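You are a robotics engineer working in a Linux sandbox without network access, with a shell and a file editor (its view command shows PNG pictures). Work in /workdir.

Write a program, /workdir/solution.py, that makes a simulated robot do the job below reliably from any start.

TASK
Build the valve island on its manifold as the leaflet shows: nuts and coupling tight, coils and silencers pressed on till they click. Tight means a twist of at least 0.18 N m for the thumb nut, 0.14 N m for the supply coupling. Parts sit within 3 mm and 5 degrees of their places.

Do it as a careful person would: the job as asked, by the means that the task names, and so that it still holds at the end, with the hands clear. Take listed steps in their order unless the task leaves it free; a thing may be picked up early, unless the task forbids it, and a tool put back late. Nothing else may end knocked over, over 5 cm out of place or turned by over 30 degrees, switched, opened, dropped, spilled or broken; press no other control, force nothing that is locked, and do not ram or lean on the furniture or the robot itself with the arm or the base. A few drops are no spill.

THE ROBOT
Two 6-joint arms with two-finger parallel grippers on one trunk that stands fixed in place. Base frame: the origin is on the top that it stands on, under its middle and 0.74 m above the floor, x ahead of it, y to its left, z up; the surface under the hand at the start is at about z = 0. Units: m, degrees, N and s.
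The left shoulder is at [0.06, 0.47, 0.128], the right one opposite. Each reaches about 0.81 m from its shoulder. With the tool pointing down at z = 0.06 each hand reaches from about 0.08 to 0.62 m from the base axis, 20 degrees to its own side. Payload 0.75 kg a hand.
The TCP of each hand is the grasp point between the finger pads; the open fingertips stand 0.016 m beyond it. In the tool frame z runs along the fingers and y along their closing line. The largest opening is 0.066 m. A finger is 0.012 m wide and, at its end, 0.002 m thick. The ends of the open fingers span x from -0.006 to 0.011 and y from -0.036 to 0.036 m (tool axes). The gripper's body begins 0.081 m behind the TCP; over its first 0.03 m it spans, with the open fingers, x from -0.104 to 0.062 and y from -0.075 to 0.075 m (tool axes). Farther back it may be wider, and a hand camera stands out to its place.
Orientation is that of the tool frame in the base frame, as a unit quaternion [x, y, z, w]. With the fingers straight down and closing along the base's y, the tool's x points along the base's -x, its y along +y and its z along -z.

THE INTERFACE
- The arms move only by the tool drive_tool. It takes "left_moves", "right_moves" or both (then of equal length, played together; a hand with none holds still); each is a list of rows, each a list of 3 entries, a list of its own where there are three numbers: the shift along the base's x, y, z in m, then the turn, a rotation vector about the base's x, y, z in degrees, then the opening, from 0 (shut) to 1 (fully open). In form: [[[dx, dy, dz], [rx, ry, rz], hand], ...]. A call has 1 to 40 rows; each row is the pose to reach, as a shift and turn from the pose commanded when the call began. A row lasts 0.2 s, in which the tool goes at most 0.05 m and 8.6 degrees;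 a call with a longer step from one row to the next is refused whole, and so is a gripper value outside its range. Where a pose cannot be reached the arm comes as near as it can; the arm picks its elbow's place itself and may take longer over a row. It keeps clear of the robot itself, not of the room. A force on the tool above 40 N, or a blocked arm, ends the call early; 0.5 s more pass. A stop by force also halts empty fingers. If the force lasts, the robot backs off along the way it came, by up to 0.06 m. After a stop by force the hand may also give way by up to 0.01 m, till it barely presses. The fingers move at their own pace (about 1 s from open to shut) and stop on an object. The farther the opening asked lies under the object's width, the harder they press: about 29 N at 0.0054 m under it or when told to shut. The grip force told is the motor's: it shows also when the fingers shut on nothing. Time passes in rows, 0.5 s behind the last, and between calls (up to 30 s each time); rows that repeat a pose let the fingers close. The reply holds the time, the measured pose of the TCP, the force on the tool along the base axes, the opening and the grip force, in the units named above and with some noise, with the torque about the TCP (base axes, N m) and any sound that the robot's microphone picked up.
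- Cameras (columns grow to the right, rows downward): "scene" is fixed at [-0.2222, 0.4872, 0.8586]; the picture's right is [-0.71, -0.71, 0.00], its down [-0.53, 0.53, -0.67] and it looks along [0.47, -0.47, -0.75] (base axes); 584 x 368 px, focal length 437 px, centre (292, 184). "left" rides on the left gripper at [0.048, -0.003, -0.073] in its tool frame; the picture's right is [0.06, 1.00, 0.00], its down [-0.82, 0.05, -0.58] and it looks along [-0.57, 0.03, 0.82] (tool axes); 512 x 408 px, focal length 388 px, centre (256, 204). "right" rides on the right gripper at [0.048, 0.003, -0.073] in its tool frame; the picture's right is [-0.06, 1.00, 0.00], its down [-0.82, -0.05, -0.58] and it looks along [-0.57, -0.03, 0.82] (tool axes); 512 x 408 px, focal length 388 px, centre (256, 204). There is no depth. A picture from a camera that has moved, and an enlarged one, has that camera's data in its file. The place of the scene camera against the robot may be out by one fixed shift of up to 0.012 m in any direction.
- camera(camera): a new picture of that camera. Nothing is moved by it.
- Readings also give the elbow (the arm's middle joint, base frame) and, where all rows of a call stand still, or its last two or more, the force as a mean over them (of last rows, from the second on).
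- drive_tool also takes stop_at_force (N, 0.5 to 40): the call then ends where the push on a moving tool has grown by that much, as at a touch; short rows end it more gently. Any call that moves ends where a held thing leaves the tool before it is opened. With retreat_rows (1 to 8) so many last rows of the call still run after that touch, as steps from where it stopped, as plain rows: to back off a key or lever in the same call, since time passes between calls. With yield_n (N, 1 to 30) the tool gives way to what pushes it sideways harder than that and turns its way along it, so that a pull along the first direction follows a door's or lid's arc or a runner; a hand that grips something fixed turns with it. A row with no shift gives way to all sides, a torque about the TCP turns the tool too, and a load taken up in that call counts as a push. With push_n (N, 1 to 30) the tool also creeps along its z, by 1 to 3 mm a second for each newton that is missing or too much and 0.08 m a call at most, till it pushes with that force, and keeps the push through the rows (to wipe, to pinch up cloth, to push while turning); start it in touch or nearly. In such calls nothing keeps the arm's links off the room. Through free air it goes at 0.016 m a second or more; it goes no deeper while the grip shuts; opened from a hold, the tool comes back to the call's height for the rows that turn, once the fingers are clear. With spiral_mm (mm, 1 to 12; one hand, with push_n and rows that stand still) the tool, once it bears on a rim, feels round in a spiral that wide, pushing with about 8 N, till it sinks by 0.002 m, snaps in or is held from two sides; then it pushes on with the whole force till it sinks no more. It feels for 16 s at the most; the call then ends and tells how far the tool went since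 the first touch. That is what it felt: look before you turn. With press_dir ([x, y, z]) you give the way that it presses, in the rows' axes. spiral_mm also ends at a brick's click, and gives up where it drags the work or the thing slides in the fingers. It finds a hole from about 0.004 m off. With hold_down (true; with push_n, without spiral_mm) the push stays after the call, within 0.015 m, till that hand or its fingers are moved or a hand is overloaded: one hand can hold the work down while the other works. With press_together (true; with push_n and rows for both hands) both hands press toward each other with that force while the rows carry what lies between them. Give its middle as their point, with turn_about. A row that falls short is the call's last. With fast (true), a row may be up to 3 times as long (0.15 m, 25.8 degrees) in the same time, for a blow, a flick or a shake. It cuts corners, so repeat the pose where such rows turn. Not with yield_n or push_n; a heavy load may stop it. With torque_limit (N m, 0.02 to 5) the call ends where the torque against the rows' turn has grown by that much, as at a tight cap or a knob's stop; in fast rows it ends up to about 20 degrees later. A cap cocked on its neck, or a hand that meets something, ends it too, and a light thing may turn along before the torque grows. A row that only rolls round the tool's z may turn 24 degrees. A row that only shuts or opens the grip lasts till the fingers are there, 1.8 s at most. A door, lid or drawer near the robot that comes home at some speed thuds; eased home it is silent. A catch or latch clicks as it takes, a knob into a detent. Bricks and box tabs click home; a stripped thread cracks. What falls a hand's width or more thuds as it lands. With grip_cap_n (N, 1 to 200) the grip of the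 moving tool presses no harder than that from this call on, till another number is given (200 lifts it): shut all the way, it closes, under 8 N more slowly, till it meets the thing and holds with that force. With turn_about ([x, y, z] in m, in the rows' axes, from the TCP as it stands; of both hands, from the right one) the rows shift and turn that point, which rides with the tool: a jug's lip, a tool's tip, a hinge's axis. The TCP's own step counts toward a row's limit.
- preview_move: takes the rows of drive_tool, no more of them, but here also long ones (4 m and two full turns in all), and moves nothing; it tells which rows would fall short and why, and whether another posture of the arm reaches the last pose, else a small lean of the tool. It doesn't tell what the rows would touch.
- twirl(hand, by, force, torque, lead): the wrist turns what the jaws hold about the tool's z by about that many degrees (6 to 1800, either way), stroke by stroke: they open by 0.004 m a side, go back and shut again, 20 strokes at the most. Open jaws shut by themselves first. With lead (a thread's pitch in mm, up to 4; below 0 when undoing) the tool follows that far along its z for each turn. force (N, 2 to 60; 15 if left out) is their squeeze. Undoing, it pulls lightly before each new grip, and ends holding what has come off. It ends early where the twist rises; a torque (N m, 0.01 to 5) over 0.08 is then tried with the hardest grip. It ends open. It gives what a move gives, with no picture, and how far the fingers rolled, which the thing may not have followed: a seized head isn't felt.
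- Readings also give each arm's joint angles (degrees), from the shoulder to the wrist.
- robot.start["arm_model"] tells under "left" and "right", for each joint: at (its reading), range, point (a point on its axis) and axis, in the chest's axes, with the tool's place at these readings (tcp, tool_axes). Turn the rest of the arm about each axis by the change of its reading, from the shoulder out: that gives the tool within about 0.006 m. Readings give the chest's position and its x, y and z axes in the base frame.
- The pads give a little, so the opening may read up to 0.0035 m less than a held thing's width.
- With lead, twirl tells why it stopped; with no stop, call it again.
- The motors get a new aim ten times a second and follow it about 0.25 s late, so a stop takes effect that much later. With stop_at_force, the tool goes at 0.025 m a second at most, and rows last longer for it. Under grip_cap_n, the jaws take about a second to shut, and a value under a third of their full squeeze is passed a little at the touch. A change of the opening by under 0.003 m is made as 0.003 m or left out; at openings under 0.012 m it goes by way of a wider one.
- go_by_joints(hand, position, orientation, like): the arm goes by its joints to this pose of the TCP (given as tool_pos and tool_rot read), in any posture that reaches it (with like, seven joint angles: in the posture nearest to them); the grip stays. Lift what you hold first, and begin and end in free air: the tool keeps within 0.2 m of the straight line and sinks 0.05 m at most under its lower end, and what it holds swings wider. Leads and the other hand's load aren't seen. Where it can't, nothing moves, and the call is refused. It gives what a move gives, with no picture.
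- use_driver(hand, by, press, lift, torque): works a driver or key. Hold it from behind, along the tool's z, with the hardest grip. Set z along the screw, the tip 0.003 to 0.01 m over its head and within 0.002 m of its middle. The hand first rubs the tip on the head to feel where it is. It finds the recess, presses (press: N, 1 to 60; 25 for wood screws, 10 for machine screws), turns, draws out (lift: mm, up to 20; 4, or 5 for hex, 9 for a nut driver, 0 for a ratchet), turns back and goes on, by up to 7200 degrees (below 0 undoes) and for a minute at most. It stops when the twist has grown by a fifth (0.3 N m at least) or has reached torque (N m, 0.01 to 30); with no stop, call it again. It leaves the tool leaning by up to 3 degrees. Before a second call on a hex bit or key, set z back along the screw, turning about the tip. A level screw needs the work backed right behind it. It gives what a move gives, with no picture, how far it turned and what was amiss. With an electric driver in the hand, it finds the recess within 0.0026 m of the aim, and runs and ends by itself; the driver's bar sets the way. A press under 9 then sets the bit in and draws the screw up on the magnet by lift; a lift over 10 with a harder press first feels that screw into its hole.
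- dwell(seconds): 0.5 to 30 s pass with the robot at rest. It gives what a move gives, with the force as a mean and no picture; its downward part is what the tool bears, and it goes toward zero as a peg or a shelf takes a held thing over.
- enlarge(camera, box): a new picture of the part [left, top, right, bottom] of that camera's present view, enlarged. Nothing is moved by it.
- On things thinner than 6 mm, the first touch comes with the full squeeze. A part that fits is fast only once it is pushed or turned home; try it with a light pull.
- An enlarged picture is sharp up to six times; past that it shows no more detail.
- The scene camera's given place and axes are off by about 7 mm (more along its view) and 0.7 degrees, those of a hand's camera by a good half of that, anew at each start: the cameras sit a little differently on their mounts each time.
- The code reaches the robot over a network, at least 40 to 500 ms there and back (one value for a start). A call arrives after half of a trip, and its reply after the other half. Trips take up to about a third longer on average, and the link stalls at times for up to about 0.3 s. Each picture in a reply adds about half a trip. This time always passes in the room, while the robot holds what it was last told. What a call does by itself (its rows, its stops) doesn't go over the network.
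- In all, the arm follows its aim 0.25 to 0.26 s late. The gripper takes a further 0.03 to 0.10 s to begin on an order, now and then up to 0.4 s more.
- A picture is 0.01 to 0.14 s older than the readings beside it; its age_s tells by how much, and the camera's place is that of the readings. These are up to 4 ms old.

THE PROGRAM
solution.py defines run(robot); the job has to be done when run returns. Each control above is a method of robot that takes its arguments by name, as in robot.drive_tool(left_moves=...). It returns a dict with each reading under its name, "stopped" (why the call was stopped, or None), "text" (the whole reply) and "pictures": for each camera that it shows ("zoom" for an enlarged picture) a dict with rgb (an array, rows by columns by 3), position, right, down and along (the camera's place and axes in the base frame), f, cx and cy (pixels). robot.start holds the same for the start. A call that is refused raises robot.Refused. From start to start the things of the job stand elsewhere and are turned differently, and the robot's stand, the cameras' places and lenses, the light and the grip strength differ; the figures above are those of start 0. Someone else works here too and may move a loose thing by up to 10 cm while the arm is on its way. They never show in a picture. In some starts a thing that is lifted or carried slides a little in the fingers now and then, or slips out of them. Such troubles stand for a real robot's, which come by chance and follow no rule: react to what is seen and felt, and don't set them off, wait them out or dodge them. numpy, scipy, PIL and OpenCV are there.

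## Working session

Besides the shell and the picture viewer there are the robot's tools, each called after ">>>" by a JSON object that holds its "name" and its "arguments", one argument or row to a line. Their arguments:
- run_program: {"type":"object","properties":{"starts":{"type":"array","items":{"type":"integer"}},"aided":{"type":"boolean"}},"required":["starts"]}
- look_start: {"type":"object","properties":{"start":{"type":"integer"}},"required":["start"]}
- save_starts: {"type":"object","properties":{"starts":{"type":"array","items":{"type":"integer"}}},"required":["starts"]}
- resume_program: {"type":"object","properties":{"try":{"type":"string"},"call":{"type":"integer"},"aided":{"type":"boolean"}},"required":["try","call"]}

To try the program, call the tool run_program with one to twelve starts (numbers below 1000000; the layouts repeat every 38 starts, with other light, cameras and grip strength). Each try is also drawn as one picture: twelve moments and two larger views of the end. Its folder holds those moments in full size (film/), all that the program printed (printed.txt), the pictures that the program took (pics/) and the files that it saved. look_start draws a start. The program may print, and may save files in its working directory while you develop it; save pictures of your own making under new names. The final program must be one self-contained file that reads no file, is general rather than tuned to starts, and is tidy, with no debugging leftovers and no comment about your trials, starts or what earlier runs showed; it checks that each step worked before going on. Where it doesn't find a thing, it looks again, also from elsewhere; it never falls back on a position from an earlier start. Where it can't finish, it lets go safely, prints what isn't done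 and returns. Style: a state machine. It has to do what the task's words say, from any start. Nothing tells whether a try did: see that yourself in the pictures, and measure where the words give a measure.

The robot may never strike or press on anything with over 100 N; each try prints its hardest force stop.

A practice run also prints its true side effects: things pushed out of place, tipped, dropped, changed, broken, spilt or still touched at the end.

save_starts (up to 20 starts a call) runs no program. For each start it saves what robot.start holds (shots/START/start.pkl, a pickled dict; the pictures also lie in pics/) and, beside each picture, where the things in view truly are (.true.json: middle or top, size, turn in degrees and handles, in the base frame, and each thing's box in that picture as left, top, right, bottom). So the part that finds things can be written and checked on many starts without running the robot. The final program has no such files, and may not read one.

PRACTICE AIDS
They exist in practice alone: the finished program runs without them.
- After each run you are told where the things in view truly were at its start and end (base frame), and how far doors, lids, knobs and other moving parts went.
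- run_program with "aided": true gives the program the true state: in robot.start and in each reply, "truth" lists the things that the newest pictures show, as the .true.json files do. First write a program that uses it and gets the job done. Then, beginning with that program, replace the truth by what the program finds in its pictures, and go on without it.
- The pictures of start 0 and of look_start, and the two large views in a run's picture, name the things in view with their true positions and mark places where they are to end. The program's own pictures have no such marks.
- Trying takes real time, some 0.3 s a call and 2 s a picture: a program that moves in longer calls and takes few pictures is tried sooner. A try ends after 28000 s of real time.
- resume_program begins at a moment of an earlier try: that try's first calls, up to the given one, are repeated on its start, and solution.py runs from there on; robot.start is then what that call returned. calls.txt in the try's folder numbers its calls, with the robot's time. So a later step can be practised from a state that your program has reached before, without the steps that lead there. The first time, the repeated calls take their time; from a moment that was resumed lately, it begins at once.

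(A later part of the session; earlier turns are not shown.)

```bash
cd /workdir && cat src/j_plan.py src/k_scene.py src/l_look.py
```

```text
# ---------------------------------------------------------------------------------------------
# Planning: what an arm can reach without touching anything, and by which way.
# ---------------------------------------------------------------------------------------------

TRAVEL_HEIGHT = 130.0
SPARE_REACH = 14.0


class Relief:
    """The height of whatever stands on each square millimetre of the table."""

    CORNER = np.array([-200, -800])

    def __init__(self, things):
        self.height = np.full((1100, 1600), -100, np.float32)
        self.grown = {}
        for shape, T, *_ in things:
            for normals, offsets, _, _, corners in shape.hulls:
                corners, n = apply(T, corners)[:, :2] - self.CORNER, normals @ T[:3, :3].T
                low, high = (np.clip(v, 0, self.height.shape).astype(int) for v in (corners.min(0), corners.max(0) + 2))
                x, y = (np.arange(a, b) + c for a, b, c in zip(low, high, self.CORNER))
                room = offsets + n @ T[:3, 3] - x[:, None, None] * n[:, 0] - y[:, None] * n[:, 1]
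                level = room / np.where(np.abs(n[:, 2]) < 1e-6, 1e-6, n[:, 2])
                top, bottom = level[..., n[:, 2] > -1e-6].min(-1), level[..., n[:, 2] <= -1e-6].max(-1)
                patch = self.height[low[0]:high[0], low[1]:high[1]]
                np.maximum(patch, np.where(top >= bottom, top, -100), out=patch)

    def touches(self, points, margin):
        """For arrays of points (..., point, 3): whether any comes within the margin of a thing."""
        if margin not in self.grown:
            form = cv2.MORPH_ELLIPSE if margin < 10 else cv2.MORPH_RECT
            self.grown[margin] = cv2.dilate(self.height, cv2.getStructuringElement(form, (2 * margin + 1,) * 2)) + margin
        cell = np.clip(np.round(points[..., :2] - self.CORNER), 0, np.subtract(self.height.shape, 1)).astype(int)
        return (points[..., 2] < self.grown[margin][cell[..., 0], cell[..., 1]]).any(-1)


def strain(arm, tools):
    """How hard these poses of the tool are on the arm: 0 if easy, infinite if out of its reach."""
    q = arm.joints_for(tools)
    room = np.minimum(q - arm.chain.range[:, 0], arm.chain.range[:, 1] - q).min(-1)
    spare = arm.chain.spare_reach(tools)
    return np.where((room > 5) & (spare > SPARE_REACH), 2 * ramp(spare, 70, SPARE_REACH) ** 2 + ramp(room, 22, 5), np.inf)


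def forearm_points(arm, tools):
    elbow, wrist = arm.chain.links(arm.chain.inverse(tools))[:2]
    return elbow[..., None, :] + (wrist - elbow)[..., None, :] * np.linspace(0, 1, 12)[:, None]


def crowding(arm, tools, opening, relief, margins=(1, 3, 5)):
    """How near the hand comes to things at these poses: 0 if clear, infinite if it touches."""
    tips, wrist = apply(tools, fingers(round(opening)).probes), apply(tools, WRIST.probes)
    lowest = wrist[..., 2].min(-1)
    touches = (relief.touches(tips, margins[0]) | relief.touches(wrist, 7) | (tips[..., 2].min(-1) < 1) | (lowest < 9)
               | relief.touches(forearm_points(arm, tools), 45))
    tight = sum(0.7 * relief.touches(tips, margin) for margin in margins[1:]) + 1.0 * relief.touches(wrist, 16) + ramp(lowest, 20, 9)
    return np.where(touches, np.inf, tight)


def lean_of(tools):
    """How far tools lean from pointing straight down."""
    return np.degrees(np.arccos(np.clip(-tools[..., 2, 2], -1, 1)))


def outlook(arm, tools, manifold):
    """The share of the manifold's edges that the hand's camera has before it at these poses."""
    c = apply(np.linalg.inv(tools @ arm.mount) @ manifold, MANIFOLD.point[::40])
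    return np.all(np.abs(c[..., :2]) < c[..., 2:] * [0.62, 0.5], axis=-1).mean(-1)


def grip_costs(arm, kind, poses, relief, play, care=1):
    """For each pose of a part and each grip: the cost of being there, the fingers open by `play`."""
    tools = poses[:, None] @ kind.grips
    lean, skew = lean_of(tools), np.abs(tools[..., 2, 1])
    cost = np.where((lean < 55) & (skew < 0.3), lean / 30 + ramp(lean, 50, 55) + 4 * skew + kind.grip_costs, np.inf)
    open_ = np.isfinite(cost)
    cost[open_] += care * np.maximum(strain(arm, tools[open_]), strain(arm, shift(z=20) @ tools[open_]))
    for width in np.unique(kind.widths):
        open_ = np.argwhere(np.isfinite(cost) & (kind.widths == width))
        for first in range(0, len(open_), 500):
            some = tuple(open_[first:first + 500].T)
            cost[some] += crowding(arm, tools[some], min(width + play, OPEN), relief)
    return cost


def vantages(arm, point, distance, relief, near, slants=(35, 22, 48), azimuths=range(0, 360, 15), seen_from=()):
    """Poses of the tool, the best first, from which its camera looks at a point; `near` is a
    posture to keep close to, `seen_from` are earlier views to differ from."""
    cameras = np.array([pose(point) @ spin(Z, azimuth) @ spin(X, 180 + slant) @ shift(z=-distance) @ spin(Z, roll)
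                        for slant in slants for azimuth in azimuths for roll in (0, -30, 30, -60, 60)])
    tools = cameras @ inv(arm.mount)
    cost = strain(arm, tools) + np.abs(arm.joints_for(tools) - near) @ [1, 1, 1, 1, 1, 0.5] / 100
    cost += np.abs(lean_of(cameras) - slants[0]) / 20 + np.where(tools[:, 2, 3] < 78, np.inf, 0)
    for view in seen_from:
        cost += 4 * ramp(cameras[:, :3, 2] @ view.camera[:3, 2], 0.75, 0.95)
    open_ = np.isfinite(cost)
    cost[open_] += crowding(arm, tools[open_], OPEN, relief, (9, 16))
    ends = point + np.c_[circle(14, 6), np.zeros(6)]
    for end in ends:
        line = end + (cameras[:, None, :3, 3] - end) * np.linspace(0.15, 1, 50)[:, None]
        cost += 0.5 * relief.touches(line, 1)
    order = np.argsort(cost)
    return tools[order[np.isfinite(cost[order])]]


def drawn_in(arm, T, radius=np.inf):
    """The pose, moved level toward the shoulder till it is within easy reach and this radius."""
    T = T.copy()
    for _ in range(40):
        out = (T[:3, 3] - arm.chain.tool * T[:3, 2] - arm.chain.shoulder) * [1, 1, 0]
        if arm.chain.spare_reach(T) > SPARE_REACH + 6 and norm(out) < radius:
            break
        T[:3, 3] -= 8 * unit(out)
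    return T


def route(arm, goal, relief, load=np.zeros((0, 3))):
    """A path of joint angles to a pose that clears everything, or None. `load`: the points of what
    the hand holds, in the tool's frame."""
    points = np.vstack([fingers(round(max(arm.width, arm.opening))).probes, load])

    def raised(T, height, radius=np.inf):
        return drawn_in(arm, shift(z=max(0, height - apply(T, np.vstack([points, WRIST.probes]))[:, 2].min())) @ T, radius)

    def clear(q0, q1, margins):
        tools = arm.tool_at(arm.path(q0, q1, 8, 2))
        return not np.any(relief.touches(apply(tools, points), margins[0]) | relief.touches(apply(tools, WRIST.probes), margins[1])
                          | relief.touches(forearm_points(arm, tools), 45) | np.isinf(strain(arm, tools[3:-3])).any())

    def ways():
        first, last = arm.q, arm.joints_for(goal)
        if norm(goal[:3, 3] - arm.tool[:3, 3]) < 120:
            yield [first, first, last, last]
        for height, radius in ((TRAVEL_HEIGHT, np.inf), (TRAVEL_HEIGHT, 420), (TRAVEL_HEIGHT, 320), (300, 420)):
            stops = [raised(T, height, r) for T, r in ((arm.tool, np.inf), (arm.tool, radius), (goal, radius), (goal, np.inf))]
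            up, inward, outward, down = np.clip(arm.joints_for(np.array(stops)), *(arm.chain.range + [9, -9]).T)
            for turning in ([], [np.r_[inward[:3], outward[3:]]], [np.r_[outward[:3], inward[3:]]]):
                yield [first, up, inward, *turning, outward, down, last]

    for margins in ((16, 16), (5, 7), (1, 3)):
        for way in ways():
            legs = [(k, a, b) for k, (a, b) in enumerate(zip(way, way[1:])) if not np.abs(b - a).max() < 0.01]
            # The first leg leads straight up and away, and the last one straight down.
            if not np.isnan(way).any() and all(k == 0 or clear(a, b, (1, 3) if k == len(way) - 2 else margins) for k, a, b in legs):
                return np.vstack([arm.q] + [arm.path(a, b)[1:] for _, a, b in legs] + [way[-1]] * (not legs))
    return None


# ---------------------------------------------------------------------------------------------
# What is known of the table: the seats on the manifold in the leaflet's order, and the parts.
# ---------------------------------------------------------------------------------------------

class Seat:
    """A part's place on the manifold; what it slides onto stands `entry` above that place."""

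    def __init__(self, name, kind, place, height, entry):
        self.name, self.kind, self.entry = name, kind, entry
        self.local = shift(*place, DECK + height)
        self.filled = False
        self.waits_for = None    # another seat that must be filled before this one's part is tightened
        self.attempts = 0

    def poses(self, manifold):
        return np.array([manifold @ self.local @ spin(Z, angle) for angle in range(0, 360, 15 if self.kind.round else self.kind.period)])


def leaflet_steps():
    order = [SILVER, RED, BLANK, SILVER]
    seats = [Seat(f"{kind.name} on station {k + 1}", kind, STATIONS[k], 0, 8) for k, kind in enumerate(order)]
    seats.append(Seat("clamp bar", BAR, (0, STUDS[0][1]), STEP, STUD_TOP - STEP))
    seats += [Seat(f"thumb nut {k + 1}", NUT, place, STEP + BAR_HEIGHT, STUD_TOP - STEP - BAR_HEIGHT) for k, place in enumerate(STUDS)]
    seats[-2].waits_for = seats[-1]    # one tight nut alone would lever the bar's other end up
    seats += [Seat(f"coil on station {k + 1}", COIL, (STATIONS[k][0], STEM_Y), HEAD, STEM_TOP - HEAD)
              for k, kind in enumerate(order) if kind is not BLANK]
    seats += [Seat(f"silencer {k + 1}", SILENCER, place, 0, 10) for k, place in enumerate(EXHAUSTS)]
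    return seats + [Seat("supply coupling", COUPLING, SUPPLY, 0, 9.3)]


class Scene:
    def __init__(self, arms):
        self.arms = arms
        self.calibration = Calibration(arms)
        self.leaflet = self.tape = None
        self.seats = leaflet_steps()
        self.loose = []
        self.guesses = []

    @property
    def manifold(self):
        return self.calibration.manifold

    def fitted(self, but=None):
        return [(seat.kind.shape, self.manifold @ seat.local) for seat in self.seats if seat.filled and seat is not but]

    def island(self, but=None):
        """The manifold with what is fitted on it, as one shape."""
        return joined([(MANIFOLD, np.eye(4))] + [(seat.kind.shape, seat.local) for seat in self.seats if seat.filled and seat is not but])

    def fixtures(self, but=None):
        return robot_stands(self.arms) + [(MANIFOLD, self.manifold), (LEAFLET, self.leaflet)] + self.fitted(but)

    def things(self, but=None):
        return self.fixtures(but) + [(part.kind.shape, part.T) for part in self.loose + self.guesses if part is not but]

    def relief(self, but=None):
        return Relief(self.things(but) + [(KEEP_CLEAR, shift(*arm.chain.shoulder[:2])) for arm in self.arms])

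    def blockers(self, view):
        return [own_fingers(view)] + [(shape, T, 1.5) for shape, T in [(MANIFOLD, self.manifold)] + self.fitted()]

    def colours(self, view):
        mast, *stands = robot_stands(self.arms)
        hidden = covered(view, [mast, (DECK_BLOCK, self.manifold)] + self.fitted(), 4) | cover(view, LEAFLET, self.leaflet, 8)
        black = covered(view, stands + [(MANIFOLD, self.manifold)], 4)
        return Colours(view, hidden, black, cover(view, TAPE, self.tape, 6))

    def next_seat(self):
        """The first seat to be done; a part that has waited to be tightened counts as loose again."""
        for seat in self.seats:
            if seat.waits_for and seat.waits_for.filled:
                seat.filled, seat.waits_for = False, None
                self.loose.append(Part(seat.kind, self.manifold @ seat.local))
        return next((seat for seat in self.seats if not seat.filled), None)

    def missing(self, kind):
        needed = sum(seat.kind is kind and not seat.filled for seat in self.seats)
        return needed - sum(part.kind is kind and not part.vague for part in self.loose)


# ---------------------------------------------------------------------------------------------
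# Looking round: the survey of the table, and close looks.
# ---------------------------------------------------------------------------------------------

# The camera's distance from the shoulder, its bearing toward the middle, the tool's angle from upright.
SURVEY = [(260, -10, 147), (400, 0, 140), (250, 25, 147), (400, 25, 135), (400, 48, 128), (420, 65, 140), (400, 80, 147), (250, 70, 147)]


def overlook(arm, radius, bearing, tilt, height=420):
    T = spin(Z, arm.chain.hand * bearing) @ spin(Y, tilt) @ spin(Z, arm.chain.hand * 168)
    camera = arm.chain.shoulder * [1, 1, 0] + apply(spin(Z, arm.chain.hand * bearing), [radius, 0, height])
    return pose(camera - T[:3, :3] @ arm.mount[:3, 3], T[:3, :3])


class Eyes:
    def __init__(self, scene):
        self.scene = scene
        self.busy = None

    def travel(self, arm, goals, relief=None, load=np.zeros((0, 3))):
        """Takes the arm to the first of the goals to which there is a clear way."""
        if self.busy not in (None, arm):
            self.park()
        self.busy = arm
        relief = relief or self.scene.relief()
        for goal in goals[:12]:
            path = route(arm, goal, relief, load)
            if path is not None:
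                stop = arm.follow(path)
                if stop:
                    raise Trouble(f"the {arm.name} arm was stopped: {stop}")
                return
        raise Trouble(f"no clear way for the {arm.name} arm")

    def park(self):
        if self.busy:
            self.busy.drift = np.eye(4)
            self.travel(self.busy, [overlook(self.busy, *SURVEY[0])])
            self.busy = None

    def look_at(self, arm, point, distance, near=None, **options):
        relief = self.scene.relief()
        arm.drift, arm.opening = np.eye(4), OPEN
        self.travel(arm, vantages(arm, point, distance, relief, arm.q if near is None else near, **options), relief)
        return arm.look()

    def raise_arms(self):
        for arm in self.scene.arms:
            arm.go(drawn_in(arm, shift(z=45) @ arm.tool, 380))
        for arm in self.scene.arms:
            arm.go(overlook(arm, *SURVEY[0]))

    def survey(self, variant=0):
        """Views of the whole table; each variant takes them from other places."""
        self.park()
        views = []
        for arm in self.scene.arms:
            arm.drift, arm.opening = np.eye(4), OPEN
            for radius, bearing, tilt in SURVEY:
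                arm.go(overlook(arm, radius, bearing - 9 * (variant % 3), tilt + 4 * (variant % 2)))
                views.append(arm.look())
            arm.go(overlook(arm, *SURVEY[0]))
        return views

    def find_manifold(self, views):
        calibration, arms = self.scene.calibration, self.scene.arms
        for arm in arms:
            calibration.sight_fingers(arm, [view for view in views if view.arm is arm])
        refresh(views)

        def shown(view, T):
            return Contour(MANIFOLD, T, view, [own_fingers(view)]).weight.sum()

        middle = shift((PLATE[0] + PLATE[1]) / 2)
        guess = guess_manifold(views, robot_stands(arms))
        best = [view for arm in arms for view in sorted((v for v in views if v.arm is arm), key=lambda v: -shown(v, guess))[:2]]
        ways = [[seek_manifold(view, [guess @ middle @ spin(Z, end + angle) @ inv(middle) for angle in range(-12, 13, 3)],
                               [own_fingers(view)], 70) for view in best] for end in (0, 180)]
        fits = max(ways, key=lambda fits: sum(f.amount for f in fits))
        for view, found in zip(best, fits):
            if found.quality > 0.6:
                calibration.sight_manifold(view, found)
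        T = max(fits, key=lambda f: f.amount).T
        calibration.manifold = place_on_table(*T[:2, 3], heading(T))
        calibration.solve()
        refresh(views)
        calibration.sightings = []
        for view in views:
            if shown(view, calibration.manifold) > 50:
                self.sight_manifold(view, 16)
        calibration.solve()
        refresh(views)

    def sight_manifold(self, view, span):
        found = seek_manifold(view, [self.scene.manifold], [own_fingers(view)], span)
        if found.quality > 0.6:
            self.scene.calibration.sight_manifold(view, found)

    def find_leaflet_and_tape(self, views):
        scene = self.scene
        things = robot_stands(scene.arms) + [(MANIFOLD, scene.manifold)]

        def refined(shape, guess):
            T = fit(shape, guess, views, belief([10, 10, 1, 0.1, 0.1, 3]), (), (12, 8, 5)).T
            return place_on_table(*T[:2, 3], heading(T))

        scene.leaflet = refined(LEAFLET, guess_leaflet(views, things))
        scene.tape = refined(TAPE, guess_tape(views, scene.fixtures()))

    def calibrate_close(self, views):
        for arm in self.scene.arms[::-1]:
            ends = apply(self.scene.manifold, [(x, 0, DECK) for x in (-98, 70)])
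            point = min(ends, key=lambda end: norm(end - arm.chain.shoulder))
            for azimuth in (0, 90, 180, 270):
                try:
                    view = self.look_at(arm, point, 190, azimuths=range(azimuth - 30, azimuth + 31, 15))
                except Trouble:
                    continue
                self.sight_manifold(view, 10)
                self.scene.calibration.solve()
        refresh(views)

    def arm_for(self, place):
        return min(self.scene.arms, key=lambda arm: norm(arm.chain.shoulder[:2] - place) - 120 * (arm is self.busy))

    def guess_parts(self, views, fallen):
        """What may lie at the places where the views show something that is not yet known."""
        scene = self.scene
        colours = [scene.colours(view) for view in views]
        guesses = [Part(BAR, guess_bar(colours))] if scene.missing(BAR) > 0 else []
        for part in scene.loose + guesses:
            for c in colours:
                c.hidden |= cover(c.view, part.kind.shape, part.T, 5)
        for place in odd_places(colours)[:24]:
            best = sorted(colours, key=lambda c: -c.share_seen(place) + norm(c.view.camera[:2, 3] - place) / 4000)[:2]
            best = [c for c in best if c.share_seen(place) > 0.4]
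            if best and all(norm(part.place - place) > 18 for part in scene.loose + guesses):
                guesses.append(recognise(place, best, scene.blockers, SMALL_KINDS, fallen)[0])
                note('guess', place, guesses[-1].kind.name, guesses[-1].evidence)
        return guesses

    def identify(self, guess, fallen):
        """Looks closely at a guessed part, from up to three sides: the part that lies there, or None."""
        scene, views, colours = self.scene, [], []
        kinds, distance = ([BAR], 270) if guess.kind is BAR else (SMALL_KINDS, 190)
        arm = self.arm_for(guess.place)
        while True:
            views.append(self.look_at(arm, np.r_[guess.place, 12], distance, seen_from=views))
            colours.append(scene.colours(views[-1]))
            part, *others = recognise(guess.place, colours, scene.blockers, kinds, fallen)
            other_kind = max((other.evidence for other in others if other.kind is not part.kind), default=0)
            other_pose = max((other.evidence for other in others if other.kind is part.kind and not other.lies_like(part)), default=0)
            note('identify', guess.place, part.kind.name, part.evidence, part.quality, part.solidity, other_kind, other_pose, 'up', part.T[2, :3], true_part(part.kind, part.place))
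            keep('check', kind=part.kind.name, T=part.T, camera=views[-1].camera, place=guess.place, mount=arm.mount, width=arm.width, n=len(views))
            clear = part.evidence > max(28, 1.5 * other_kind, other_pose + 8) and part.quality > 0.55
            if clear and len(views) > (part.kind in fallen):
                return part
            if part.evidence < 10 * len(views) - 5 or part.solidity < 0.2 + 0.08 * len(views):
                return None
            if len(views) == 3:
                part.vague = part.confirmed = part.quality < 0.48
                return part if part.quality > 0.3 and part.evidence > (30 if part.vague else 22) else None

    def take_stock(self, views, wanted, fallen=()):
        """Identifies what the views show, the likeliest things first, till no wanted kind is missing."""
        scene = self.scene
        scene.guesses = self.guess_parts(views, fallen)

        def promise(guess):
            hand = (self.busy or scene.arms[0]).tool[:2, 3]
            return min(guess.evidence, 45) * (1 if scene.missing(guess.kind) > 0 else 0.5) - norm(guess.place - hand) / 50

        while scene.guesses and any(scene.missing(kind) > 0 for kind in wanted):
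            guess = max(scene.guesses, key=promise)
            try:
                part = self.identify(guess, fallen)
            except Trouble as trouble:
                note('cannot look', guess.place, trouble)
                part = None
            scene.guesses.remove(guess)
            if part and all(norm(other.place - part.place) > 12 for other in scene.loose):
                scene.loose.append(part)
        scene.guesses = []

    def look_round(self, place):
        """Two views of the table round a place."""
        views = []
        for _ in range(2):
            views.append(self.look_at(self.arm_for(place), np.r_[place, 0], 380, slants=(30, 20, 40), seen_from=views))
        return views

    def inspect(self, arm, seat, views):
        """Looks at a seat from a new side: the fit of its part on or just over it."""
        scene, shape = self.scene, seat.kind.shape
        goal = scene.manifold @ seat.local
        view = self.look_at(arm, apply(goal, shape.middle), 250 if seat.kind is BAR else 190, slants=(48, 38, 28), seen_from=views)
        views.append(view)
        island, blockers = scene.island(but=seat), [own_fingers(view)]
        found = fit(island, scene.manifold, [view], as_seen(view, scene.manifold, 3, 1), blockers + [(shape, goal, 3)], (5, 3, 1.5, 0.7))
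        view.camera = scene.manifold @ inv(found.T) @ view.camera
        starts = [goal @ shift(z=z) @ spin(Z, angle) for z in np.arange(0, seat.entry + 3, 3)
                  for angle in (range(0, 60, 15) if seat.kind is COUPLING else [0])]
        prior = belief([0.7, 0.7, 3, 2, 2, 10 if seat.kind.round else 2])
        fits = [fit(shape, T, [view], prior, blockers + [(island, scene.manifold, -0.3)], (2, 1, 0.6)) for T in starts]
        best = max(fits, key=lambda f: f.quality)
        note('inspect', seat.name, found.quality, best.quality, twist_of(inv(goal) @ best.T), [f.quality for f in fits[:6]])
        keep('check', kind=seat.kind.name, T=best.T, camera=view.camera)
        return best
```

```bash
cd /workdir && cat src/m_moves.py src/n_hand.py src/p_job.py dev/shim.py
```

```text
# ---------------------------------------------------------------------------------------------
# Choosing the next move: straight to the seat, or by way of the table, to change arm or grip.
# ---------------------------------------------------------------------------------------------

# How much wider than the part the fingers stand; less play in picking has its cost.
TABLE_PLAY, SEAT_PLAY, TURN_PLAY = 14, 4, 6
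PICK_PLAYS, PICK_COSTS = (TABLE_PLAY, 8, 5), (0, 3, 6)
RELAY_COST = 3.0


class Move:
    """Take `part` with this arm, grip and play to the pose `goal`, which is on the table if `relay`."""

    def __init__(self, cost, part, arm, grip, play, goal, relay):
        self.cost, self.part, self.arm, self.grip, self.play, self.goal, self.relay = cost, part, arm, grip, play, goal, relay


def free_spots(arms, relief):
    """Roomy places on the table: some that both arms reach, and some for each arm alone."""
    room = cv2.distanceTransform((relief.height < 0).astype(np.uint8), cv2.DIST_L2, 3)
    cells = grid(10).reshape(-1, 2)
    room = room[tuple((cells - Relief.CORNER).astype(int).T)]
    reach = np.array([np.linalg.norm(cells - arm.chain.shoulder[:2], axis=1) for arm in arms])
    spots = []
    for count, merit in [(12, np.minimum(room, 60) - np.maximum(reach.max(0) - 540, 0) / 2)] + [
            (3, np.minimum(room, 130) - np.abs(own - 400) / 3 - np.abs(cells[:, 1]) / 8) for own in reach]:
        merit = np.where((room > 20) & (cells[:, 0] > 40), merit, -np.inf)
        for _ in range(count):
            best = np.argmax(merit)
            if np.isfinite(merit[best]):
                spots.append(cells[best])
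                merit[np.linalg.norm(cells - cells[best], axis=1) < 30] = -np.inf
    return spots


class Moves:
    """The costs, by arm and grip, of bringing a part to its seat."""

    def __init__(self, scene, seat, part):
        kind = part.kind
        self.arms, self.part, self.relief = scene.arms, part, scene.relief(but=part)
        self.goals = seat.poses(scene.manifold)
        self.at_seat = self.costs(self.goals, SEAT_PLAY, care=3)
        self.at_seat[..., (lean_of(kind.grips) > kind.lean + 1) | (kind.grip_costs > 1.5)] = np.inf
        for arm, costs in zip(self.arms, self.at_seat):
            tools = shift(z=seat.entry) @ (self.goals[:, None] @ kind.grips)[np.isfinite(costs)]
            costs[np.isfinite(costs)] += 1.5 * ramp(outlook(arm, tools, scene.manifold), 0.5, 0.2)
        self.finish = self.at_seat.min(1)

    def costs(self, poses, play, care=1):
        return np.array([grip_costs(arm, self.part.kind, poses, self.relief, play, care) for arm in self.arms])

    def relays(self):
        """Poses on the table, and the cost of going on to the seat from setting the part down there."""
        part = self.part
        rests = [nearest_rest(part.kind, part.T)] if part.vague else part.kind.rests if part.fallen else part.kind.usual
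        stops = np.array([place_on_table(*spot, angle) @ rest for spot in free_spots(self.arms, self.relief)
                          for angle in range(0, 360, 15 if part.kind is BAR else 30) for rest in rests])
        outlines = apply(stops, part.kind.shape.probes)
        clear = ~self.relief.touches(outlines, 9)
        stops, tight = stops[clear], self.relief.touches(outlines[clear], 24)
        at_stop, onward = self.costs(stops, TABLE_PLAY) + 0.5 * tight[:, None], self.finish
        for _ in range(4):
            via = at_stop + np.minimum((at_stop + onward[:, None]).min((0, 2)), 100)[:, None] + RELAY_COST
            onward = np.minimum(self.finish, via.min(1))
        return stops, via

    def best(self):
        picks = np.array([self.costs(self.part.T[None], play)[:, 0] + cost for play, cost in zip(PICK_PLAYS, PICK_COSTS)])
        for arm, grip in self.part.barred:
            picks[:, self.arms.index(arm), grip] = np.inf
        pick = picks.min(0)
        ways = [] if self.part.vague else [(self.goals, self.at_seat, False)]
        if self.part.on_edge:
            ways = [(self.part.T[None], np.zeros((1, 1, 1)), True)]
        elif self.part.vague or (pick + self.finish).min() > RELAY_COST:
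            ways.append((*self.relays(), True))
        moves = []
        for poses, costs, relay in ways:
            total = pick[:, None] + costs
            a, goal, grip = np.unravel_index(np.argmin(total), total.shape)
            moves.append(Move(total.min(), self.part, self.arms[a], grip, PICK_PLAYS[picks[:, a, grip].argmin()], poses[goal], relay))
        return min(moves, key=lambda move: move.cost)

    def place_to_put_down(self, arm, grip):
        stops, via = self.relays()
        costs = via[self.arms.index(arm), :, grip]
        if np.isinf(costs.min()):
            raise Trouble(f"no place to put the {self.part.kind.name} down")
        return stops[np.argmin(costs)]


# ---------------------------------------------------------------------------------------------
# Handling a part: picking it up, carrying it and setting it down.
# ---------------------------------------------------------------------------------------------

class Handling:
    """One move of one part. `held` is the part's pose in the tool's frame."""

    def __init__(self, eyes, move):
        self.eyes, self.scene, self.arm, self.part, self.goal = eyes, eyes.scene, move.arm, move.part, move.goal
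        self.kind, self.grip, self.play = move.part.kind, move.grip, move.play
        self.held = self.taken = inv(self.kind.grips[move.grip])
        self.width = self.kind.widths[move.grip]
        self.doubt = (2, 0.5)    # how far the camera may be from where it is thought to be

    @property
    def part_pose(self):
        return self.arm.tool @ self.held

    @property
    def holding(self):
        return self.arm.opening == 0 and self.arm.width > 8

    def tool_for(self, T):
        return T @ inv(self.held)

    def error(self):
        """How the part stands against its goal, in the goal's frame."""
        return twist_of(inv(self.goal) @ self.part_pose)

    def lift(self, height, step=20):
        T = shift(z=height) @ self.arm.tool
        self.arm.go(drawn_in(self.arm, T) if height > 25 else T, step)

    def hover(self):
        """Takes the open fingers to just above the part, back along the tool if there is room."""
        arm, part = self.arm, self.part
        grasp = self.tool_for(part.T)
        arm.drift, arm.opening = np.eye(4), min(self.width + self.play, OPEN)
        rise = apply(part.T, self.kind.shape.corners)[:, 2].max() + 12 - apply(grasp, fingers(round(arm.opening)).corners)[:, 2].min()
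        way_back = np.array([grasp @ shift(z=share * rise / grasp[2, 2]) for share in (0.25, 0.5, 0.75, 1)])
        free = np.isfinite(strain(arm, way_back) + crowding(arm, way_back, arm.opening, self.scene.relief(but=part))).all()
        self.eyes.travel(arm, [way_back[-1]] * int(free) + [drawn_in(arm, shift(z=rise) @ grasp)])

    def sight_part(self):
        """Looks at the part once more; tells whether it still lies there."""
        arm, part, shape = self.arm, self.part, self.kind.shape
        view = arm.look()
        blockers = self.scene.blockers(view)
        if part.perched:
            self.measure_island(view, part.T)
            found = fit(shape, part.T, [view], belief([1.5] * 3 + [3] * 3), blockers[:1])
            part.T = found.T
            return found.quality > 0.35
        colours = self.scene.colours(view)
        start = slid_along(shape, part.T, [colours], self.scene.blockers, 9)[1]
        found = fit(shape, part.T, [view], on_table(part.T, 5, 1.5), blockers, (3.5, 2, 1.2), start)
        note('hover', self.kind.name, evidence(shape, found.T, colours, blockers), found.quality, true_part(self.kind, part.place))
        keep('hover', kind=self.kind.name, T=found.T, camera=view.camera, mount=arm.mount, width=arm.width)
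        if found.quality < 0.48 or evidence(shape, found.T, colours, blockers) < 10:
            return part.confirmed
        close = arm.enlarge(view, apply(found.T, shape.corners))
        closer = fit(shape, found.T, [close], on_table(found.T, 5, 2), blockers, (1.5, 0.7, 0.4))
        T = closer.T if closer.quality > 0.4 else found.T
        note('   close', closer.quality, twist_of(inv(part.T) @ T))
        part.T = settled(self.kind, T)
        arm.drift = shift(z=(apply(part.T, shape.middle) - apply(T, shape.middle))[2])
        keep('hover', kind=self.kind.name, T=T, camera=close.camera, mount=arm.mount, width=arm.width)
        return True

    def reach_in(self):
        """Brings the open fingers round the part; tells whether they got there."""
        arm, grasp = self.arm, self.tool_for(self.part.T)
        if not arm.can_reach(grasp):
            note('CANNOT REACH')
            return False
        for _ in range(3):
            stop = arm.go(grasp, 10, stop_at_force=25)
            gap = np.abs(twist_of(inv(grasp) @ arm.tool)[:3]).max()
            if stop or gap < 1.6:
                break
        note('reached', gap, stop)
        return gap < 3.5

    def grasp(self):
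        """Centres the fingers on the part and shuts them; tells whether they stand as far apart as they should."""
        arm, part = self.arm, self.part
        view = arm.look()
        found = fit(self.kind.shape, part.T, [view], on_table(part.T, 1.5, 0.5), self.scene.blockers(view)[:1 if part.perched else None])
        keep('hover', kind=self.kind.name, T=found.T, camera=view.camera, mount=arm.mount, width=arm.width)
        T = found.T if found.quality > 0.48 else part.T
        note('between', found.quality, twist_of(inv(part.T) @ found.T), (inv(arm.tool) @ T - self.held)[:3, 3])
        for _ in range(4):
            if norm((self.part_pose - T)[:2, 3]) > (0.8 if self.kind.fixing == "screw" else 1.8):
                arm.nudge(self.held[:3, 3], T[:3, 3], 0)
        beside = twist_of(inv(arm.tool) @ T @ inv(self.held))
        arm.grip(0)
        note('gripped', arm.width, self.width, arm.reply[arm.name + '_gripper_force'], beside)
        self.held = self.taken = from_twist(beside * [1, 0, 1, 0, 1, 0]) @ self.held
        if part.vague and self.holding:
            self.width = arm.width + 1
        return -5 < arm.width - self.width < 2

    def push_over(self):
        self.arm.go(self.arm.tool @ shift(y=(self.arm.opening - BAR_HEIGHT) / 2 + 11), 4, stop_at_force=20)
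        self.lift(50)

    def carry(self, height):
        load = apply(self.held, self.kind.shape.probes)
        self.eyes.travel(self.arm, [drawn_in(self.arm, self.tool_for(shift(z=height) @ self.goal))], load=load)
        if not self.holding:
            raise Dropped(f"the {self.arm.name} hand is empty")

    def measure_held(self, view, reaches=(2.5, 1.2, 0.6)):
        """The part is most likely where it was taken; a clearly better fit shows that it has slid."""
        tool, shape = self.arm.tool, self.kind.shape
        A = adjoint(shift(z=-8) @ self.taken)
        blockers = [own_fingers(view, 0.8)]
        firm, slid = (fit(shape, tool @ self.taken, [view], A.T @ belief(spread) @ A, blockers, wider + reaches, tool @ self.held)
                      for spread, wider in (([1, 0.4, 1, 0.5, 0.5, 0.5], ()), ([4, 0.5, 4, 1, 5, 1], (5, 3))))
        found = slid if slid.amount > 1.15 * firm.amount else firm
        keep('held', kind=self.kind.name, T=found.T, before=tool @ self.taken, camera=view.camera, mount=self.arm.mount, width=self.arm.width)
        note('held', firm.quality, slid.quality, found.amount, twist_of(inv(self.taken) @ inv(tool) @ found.T), 'SLID' * (found is slid))
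        self.held = inv(tool) @ found.T
        if found is slid:
            self.taken = self.held

    def measure_island(self, view, part_pose):
        """Corrects the arm's pose by where the view shows the manifold and what is fitted on it."""
        arm, manifold = self.arm, self.scene.manifold
        blockers = [own_fingers(view), (self.kind.shape, part_pose, 1.5)]
        found = fit(self.scene.island(), manifold, [view], as_seen(view, manifold, *self.doubt), blockers, (4, 2.5, 1.2, 0.6))
        self.doubt = (0.8, 0.2)
        keep('island', T=found.T, camera=view.camera, filled=[s.filled for s in self.scene.seats])
        change = manifold @ inv(found.T)
        note('island', found.quality, found.amount, twist_of(inv(self.goal) @ change @ self.goal))
        arm.drift = change @ arm.drift
        view.camera = change @ view.camera

    def sink(self, height):
        """Lowers the part straight down to a height over its goal, levelling it on the way."""
        x, y, _, _, _, turn = self.error()
        self.arm.go(self.tool_for(shift(z=height) @ self.goal @ shift(x, y) @ spin(Z, turn)), 4, free=False, hold=2)
        note('sunk', height, self.error(), self.arm.reply['stopped'], self.arm.reply.get('heard'))

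    def release(self, play=SEAT_PLAY):
        self.arm.push(0.5)
        self.arm.grip(self.width + play)
        note('released', self.error())
        self.lift(25, 8)
        self.lift(30)

    def set_down(self):
        arm = self.arm
        self.carry(30)
        if not self.part.vague:
            self.measure_held(arm.look())
        arm.go(self.tool_for(shift(z=6) @ self.goal), 10)
        arm.go(shift(z=self.goal[2, 3] - 5 - self.part_pose[2, 3]) @ arm.tool, 4, free=False, hold=2)
        self.part.T, self.part.confirmed, self.part.barred = settled(self.kind, self.part_pose), False, set()
        self.release(TABLE_PLAY)


# ---------------------------------------------------------------------------------------------
# The job, as a state machine: each state is a method that returns the next state.
# ---------------------------------------------------------------------------------------------

MOST_ATTEMPTS = 20    # for each seat, counting relays and searches
MOST_TROUBLES = 25


class Job:
    def __init__(self, robot):
        self.robot = robot
        self.scene = Scene([Arm(robot, name) for name in ("left", "right")])
        self.eyes = Eyes(self.scene)
        self.seat = self.move = self.hand = self.last_place = None
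        self.fallen = set()    # the kinds of which a part was dropped
        self.surveys = self.troubles = 0

    def run(self, state):
        while state:
            note('STATE', state.__name__)
            try:
                state = state()
            except (Trouble, self.robot.Refused) as trouble:
                print(f"While in '{state.__name__}': {trouble}")
                note('TROUBLE', trouble)
                self.troubles += 1
                if state == self.finish:
                    state = None
                elif self.troubles > MOST_TROUBLES:
                    state = self.finish
                elif self.scene.leaflet is None:
                    state = self.survey
                else:
                    state = self.after_drop if isinstance(trouble, Dropped) else self.recover
        undone = [seat.name for seat in self.scene.seats if not seat.filled]
        print("Not done: " + ", ".join(undone) if undone else "The valve island is built.")

    def begin(self):
        self.eyes.raise_arms()
        return self.survey

    def whole_table(self):
        self.surveys += 1
        return self.eyes.survey(self.surveys - 1)

    def survey(self):
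        if self.surveys == 3:
            return self.finish
        views = self.whole_table()
        self.eyes.find_manifold(views)
        self.eyes.find_leaflet_and_tape(views)
        self.eyes.calibrate_close(views)
        snapshot(self.eyes, 'calibrated')
        self.eyes.take_stock(views, SMALL_KINDS + [BAR])
        return self.choose

    def choose(self):
        snapshot(self.eyes, 'choose')
        self.hand = None
        self.seat = self.scene.next_seat()
        if self.seat is None or self.seat.attempts == MOST_ATTEMPTS:
            return self.finish
        self.seat.attempts += 1
        moves = [Moves(self.scene, self.seat, part).best() for part in self.scene.loose if part.kind is self.seat.kind]
        self.move = min(moves, key=lambda move: move.cost - 100 * move.part.perched, default=None)
        if self.move is None:
            return self.search
        note('MOVE', self.seat.name, self.move.arm.name, self.move.grip, self.move.cost, self.move.relay, self.move.part.place, self.move.goal[:3, 3])
        if np.isinf(self.move.cost):
            print(f"No way to take the {self.seat.kind.name}")
            return self.finish
        self.hand = Fitting(self.eyes, self.move, self.seat)
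        return self.approach

    def search(self):
        """Looks for the part that the seat needs: where it was last, then all over the table."""
        kind, scene = self.seat.kind, self.scene
        if self.last_place is not None:
            place, self.last_place = self.last_place, None
            self.eyes.take_stock(self.eyes.look_round(place), [kind], self.fallen)
            for part in scene.loose:
                part.confirmed |= part.kind is kind and norm(part.place - place) < 10
        else:
            self.eyes.take_stock(self.whole_table(), [kind], self.fallen)
            self.fallen.add(kind)
            self.seat.attempts = min(self.seat.attempts + 2 * (scene.missing(kind) > 0), MOST_ATTEMPTS)
        return self.choose

    def lose_part(self):
        self.scene.loose.remove(self.hand.part)
        self.last_place = self.hand.part.place

    def approach(self):
        hand = self.hand
        hand.hover()
        if not hand.sight_part():
            self.lose_part()
            return self.search
        if hand.reach_in():
            return self.push_over if hand.part.on_edge else self.grasp
        hand.part.barred.add((hand.arm, hand.grip))
        hand.lift(40)
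        return self.choose

    def push_over(self):
        self.hand.push_over()
        self.lose_part()
        return self.search

    def grasp(self):
        hand = self.hand
        good = hand.grasp()
        self.lose_part()
        if not good:
            hand.arm.grip(max(hand.width, hand.arm.width) + hand.play)
            hand.lift(50)
            self.fallen.add(hand.kind)
            return self.search
        if hand.part.perched and hand.kind.fixing == "screw":
            hand.plan_strokes()
            hand.stay_on_axis(max(hand.error()[2], 0))
            if hand.on_thread():
                return self.fasten
        hand.lift(25 if hand.part.perched else 20)
        self.last_place = None
        return self.relay if self.move.relay else self.bring

    def relay(self):
        part = self.hand.part
        self.hand.set_down()
        if part.vague:
            self.last_place = part.place
            return self.search
        self.scene.loose.append(part)
        return self.choose

    def put_down(self):
        hand = self.hand
        hand.goal = Moves(self.scene, self.seat, hand.part).place_to_put_down(hand.arm, hand.grip)
        return self.relay

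    def bring(self):
        hand = self.hand
        if hand.kind.fixing == "screw":
            hand.plan_strokes()
        hand.carry(self.seat.entry + 22)
        hand.look_over()
        return self.slide_on if hand.well_held() else self.put_down

    def slide_on(self):
        return self.fasten if self.hand.slide_on() else self.put_down

    def fasten(self):
        hand = self.hand
        if hand.kind.fixing != "screw":
            fast = hand.press_home()
        else:
            fast = hand.screw_loosely() if self.seat.waits_for else hand.screw_home()
        hand.release()
        return self.inspect if fast else self.inspect_loose

    def inspect(self, fast=True):
        """Looks at the seat, from up to three sides, till it is clear how its part sits."""
        seat, views, fits = self.seat, [], []
        seat.filled = True    # while the arm moves round it
        while len(fits) < 3:
            fits.append(self.eyes.inspect(self.hand.arm, seat, views))
            truth_note(seat.kind)
            error = twist_of(inv(self.scene.manifold @ seat.local) @ fits[-1].T)
            seated = norm(error[:2]) < 2 and -3 < error[2] < (3 if seat.waits_for else 1.8) and norm(error[3:5]) < 3.5
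            if fast and seated and fits[-1].quality > 0.4:
                return self.choose
            if not fast and fits[-1].quality > 0.5:
                break
        seat.filled = False
        best = max(fits, key=lambda found: found.quality)
        if best.quality > 0.4:
            self.scene.loose.append(Part(seat.kind, best.T))
            return self.choose
        self.fallen.add(seat.kind)
        self.last_place = best.T[:2, 3]
        return self.search

    def inspect_loose(self):
        return self.inspect(fast=False)

    def after_drop(self):
        hand = self.hand
        self.fallen.add(hand.kind)
        self.last_place = hand.arm.tool[:2, 3]
        at_seat = norm(hand.part_pose[:3, 3] - (self.scene.manifold @ self.seat.local)[:3, 3]) < self.seat.entry + 30
        hand.arm.grip(hand.width + SEAT_PLAY)
        hand.lift(50)
        self.robot.dwell(seconds=3)
        return self.inspect_loose if at_seat else self.search

    def recover(self):
        if self.hand and self.hand.holding:
            self.hand.lift(30)
            return self.put_down
        if self.eyes.busy:
            arm = self.eyes.busy
            arm.go(drawn_in(arm, shift(z=40) @ arm.tool))
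        return self.choose

    def finish(self):
        """Lets go of anything that is still held, where it can rest, and takes the hands clear."""
        if self.hand and self.hand.holding:
            self.hand.arm.go(shift(z=-self.hand.arm.tool[2, 3]) @ self.hand.arm.tool, 8, stop_at_force=15)
            self.hand.release()
        self.eyes.park()


def run(robot):
    job = Job(robot)
    job.run(job.begin)


import pickle, time, traceback
class LogRobot:
    def __init__(s,robot):
        s._r=robot; s.Refused=robot.Refused; s.start=robot.start; s._log=[]; s._last={}; s._rec('start',{},robot.start,0); s._notes=open('notes.txt','w')
    def _rec(s,name,kw,r,dt):
        e={k:v for k,v in r.items() if k!='pictures'}
        e['pictures']={c:{k:v for k,v in p.items() if k!='rgb'} for c,p in r.get('pictures',{}).items()}
        s._last.update({h:np.array(r[h+'_tool_pos']) for h in('left','right') if h+'_tool_pos' in r})
        s._log.append(dict(name=name,kw=kw,r=e,dt=dt,extra=[]))
    def __getattr__(s,name):
        f=getattr(s._r,name)
        def call(**kw):
            t=time.time(); r=f(**kw); s._rec(name,kw,r,time.time()-t); return r
        return call
    def _save(s):
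        pickle.dump(s._log,open('log.pkl','wb')); s._notes.flush()
LOG=[None]
def _fmt(x):
    if isinstance(x,(float,np.floating)): return '%.2f'%x
    if isinstance(x,(list,tuple)): return '('+' '.join(_fmt(y) for y in x)+')'
    if isinstance(x,np.ndarray): return '['+' '.join(_fmt(y) for y in x)+']'
    return str(x)
def note(*a):
    print(len(LOG[0]._log)-1+BASE[0],*[_fmt(x) for x in a],file=LOG[0]._notes)
def keep(tag,**d): LOG[0]._log[-1]['extra'].append((tag,d))
BASE=[0]
_KINDS={k.name:k for k in SMALL_KINDS+[BAR]}
def snapshot(eyes,tag=''):
    sc=eyes.scene; cal=sc.calibration
    d=dict(call=len(LOG[0]._log)-1+BASE[0],busy=eyes.busy and eyes.busy.name,manifold=cal.manifold,leaflet=sc.leaflet,tape=sc.tape,
      arms={a.name:{k:v for k,v in vars(a).items() if k not in('robot','chain','reply')} for a in sc.arms},
      chains={a.name:vars(a.chain) for a in sc.arms},
      fs={a.name:v for a,v in cal.finger_sightings.items()},sight=[(s[0].name,)+s[1:] for s in cal.sightings],
      seats=[{k:(v and 1 if k=="waits_for" else v) for k,v in vars(s).items() if k!="kind"} for s in sc.seats],
      loose=[dict(vars(p),kind=p.kind.name,barred=set()) for p in sc.loose])
    pickle.dump(d,open('snap_%d.pkl'%d['call'],'wb')); note('SNAP',tag); LOG[0]._save()
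def restore(robot,d):
    arms=[]
    for n,v in d['arms'].items():
        a=Arm.__new__(Arm); vars(a).update(v); a.robot=robot; a.chain=Chain.__new__(Chain); vars(a.chain).update(d['chains'][n]); a.chain.range[4,0]=10; arms.append(a)
    A={a.name:a for a in arms}; sc=Scene(arms); cal=sc.calibration
    cal.manifold=d['manifold']; sc.leaflet=d['leaflet']; sc.tape=d.get('tape'); cal.finger_sightings={A[n]:v for n,v in d['fs'].items()}; cal.sightings=[(A[s[0]],)+s[1:] for s in d['sight']]
    for s,v in zip(sc.seats,d['seats']): vars(s).update({k:x for k,x in v.items() if k not in('local','entry','name')})
    for s in sc.seats: s.attempts=0
    sc.seats[5].waits_for=None if d["seats"][5].get("waits_for",1) is None else sc.seats[6]
    for v in d['loose']:
        p=Part(_KINDS[v['kind']],v['T']); vars(p).update({k:x for k,x in v.items() if k!='kind'}); sc.loose.append(p)
    BASE[0]=d['call']
    if LOG[0]: LOG[0]._log[0]['base']=d['call']
    return sc,A.get(d['busy'])
NAMES={'silver air valve':'silver valve','red air valve':'red valve','solenoid coil':'coil','exhaust silencer':'silencer'}
def truth_note(kind,high=0.045):
    for t in LOG[0]._log[-1]['r'].get('truth',[]):
        if NAMES.get(t['name'],t['name'])==kind.name and t['centre'][2]>high and min(norm(np.array(t['centre'][:2])-LOG[0]._last[h][:2]) for h in LOG[0]._last)<0.09+(high==0): note('   TRUE',np.array(t['centre'])*1000,t['yaw'],t['tilt'])
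def true_part(kind,place):
    ts=[t for t in LOG[0]._log[-1]['r'].get('truth',[]) if t['name']!='leaflet']
    if not ts: return ''
    t=min(ts,key=lambda t:norm(np.array(t['centre'][:2])*1000-place))
    return 'TRUE %s d%.0f z%.0f yaw%.0f tilt%.0f'%(NAMES.get(t['name'],t['name'])[:6],norm(np.array(t['centre'][:2])*1000-place),t['centre'][2]*1000,t['yaw'],t['tilt'])
def resumed(robot):
    job=Job.__new__(Job); job.robot=robot; job.scene,busy=restore(robot,SNAP); job.eyes=Eyes(job.scene); job.eyes.busy=busy
    job.seat=job.move=job.hand=job.last_place=None; job.fallen=set(); job.surveys=1; job.troubles=0
    for a in job.scene.arms: a.clicked=False
    return job
if SNAP and 'EXPERIMENT' not in globals():
    def run(robot):
        job=resumed(robot); job.run(job.choose)
_run=run
def run(robot):
    LOG[0]=r=LogRobot(robot)
    try: _run(r)
    except Exception:
        print(traceback.format_exc()[-1200:])
    finally: r._save()
```

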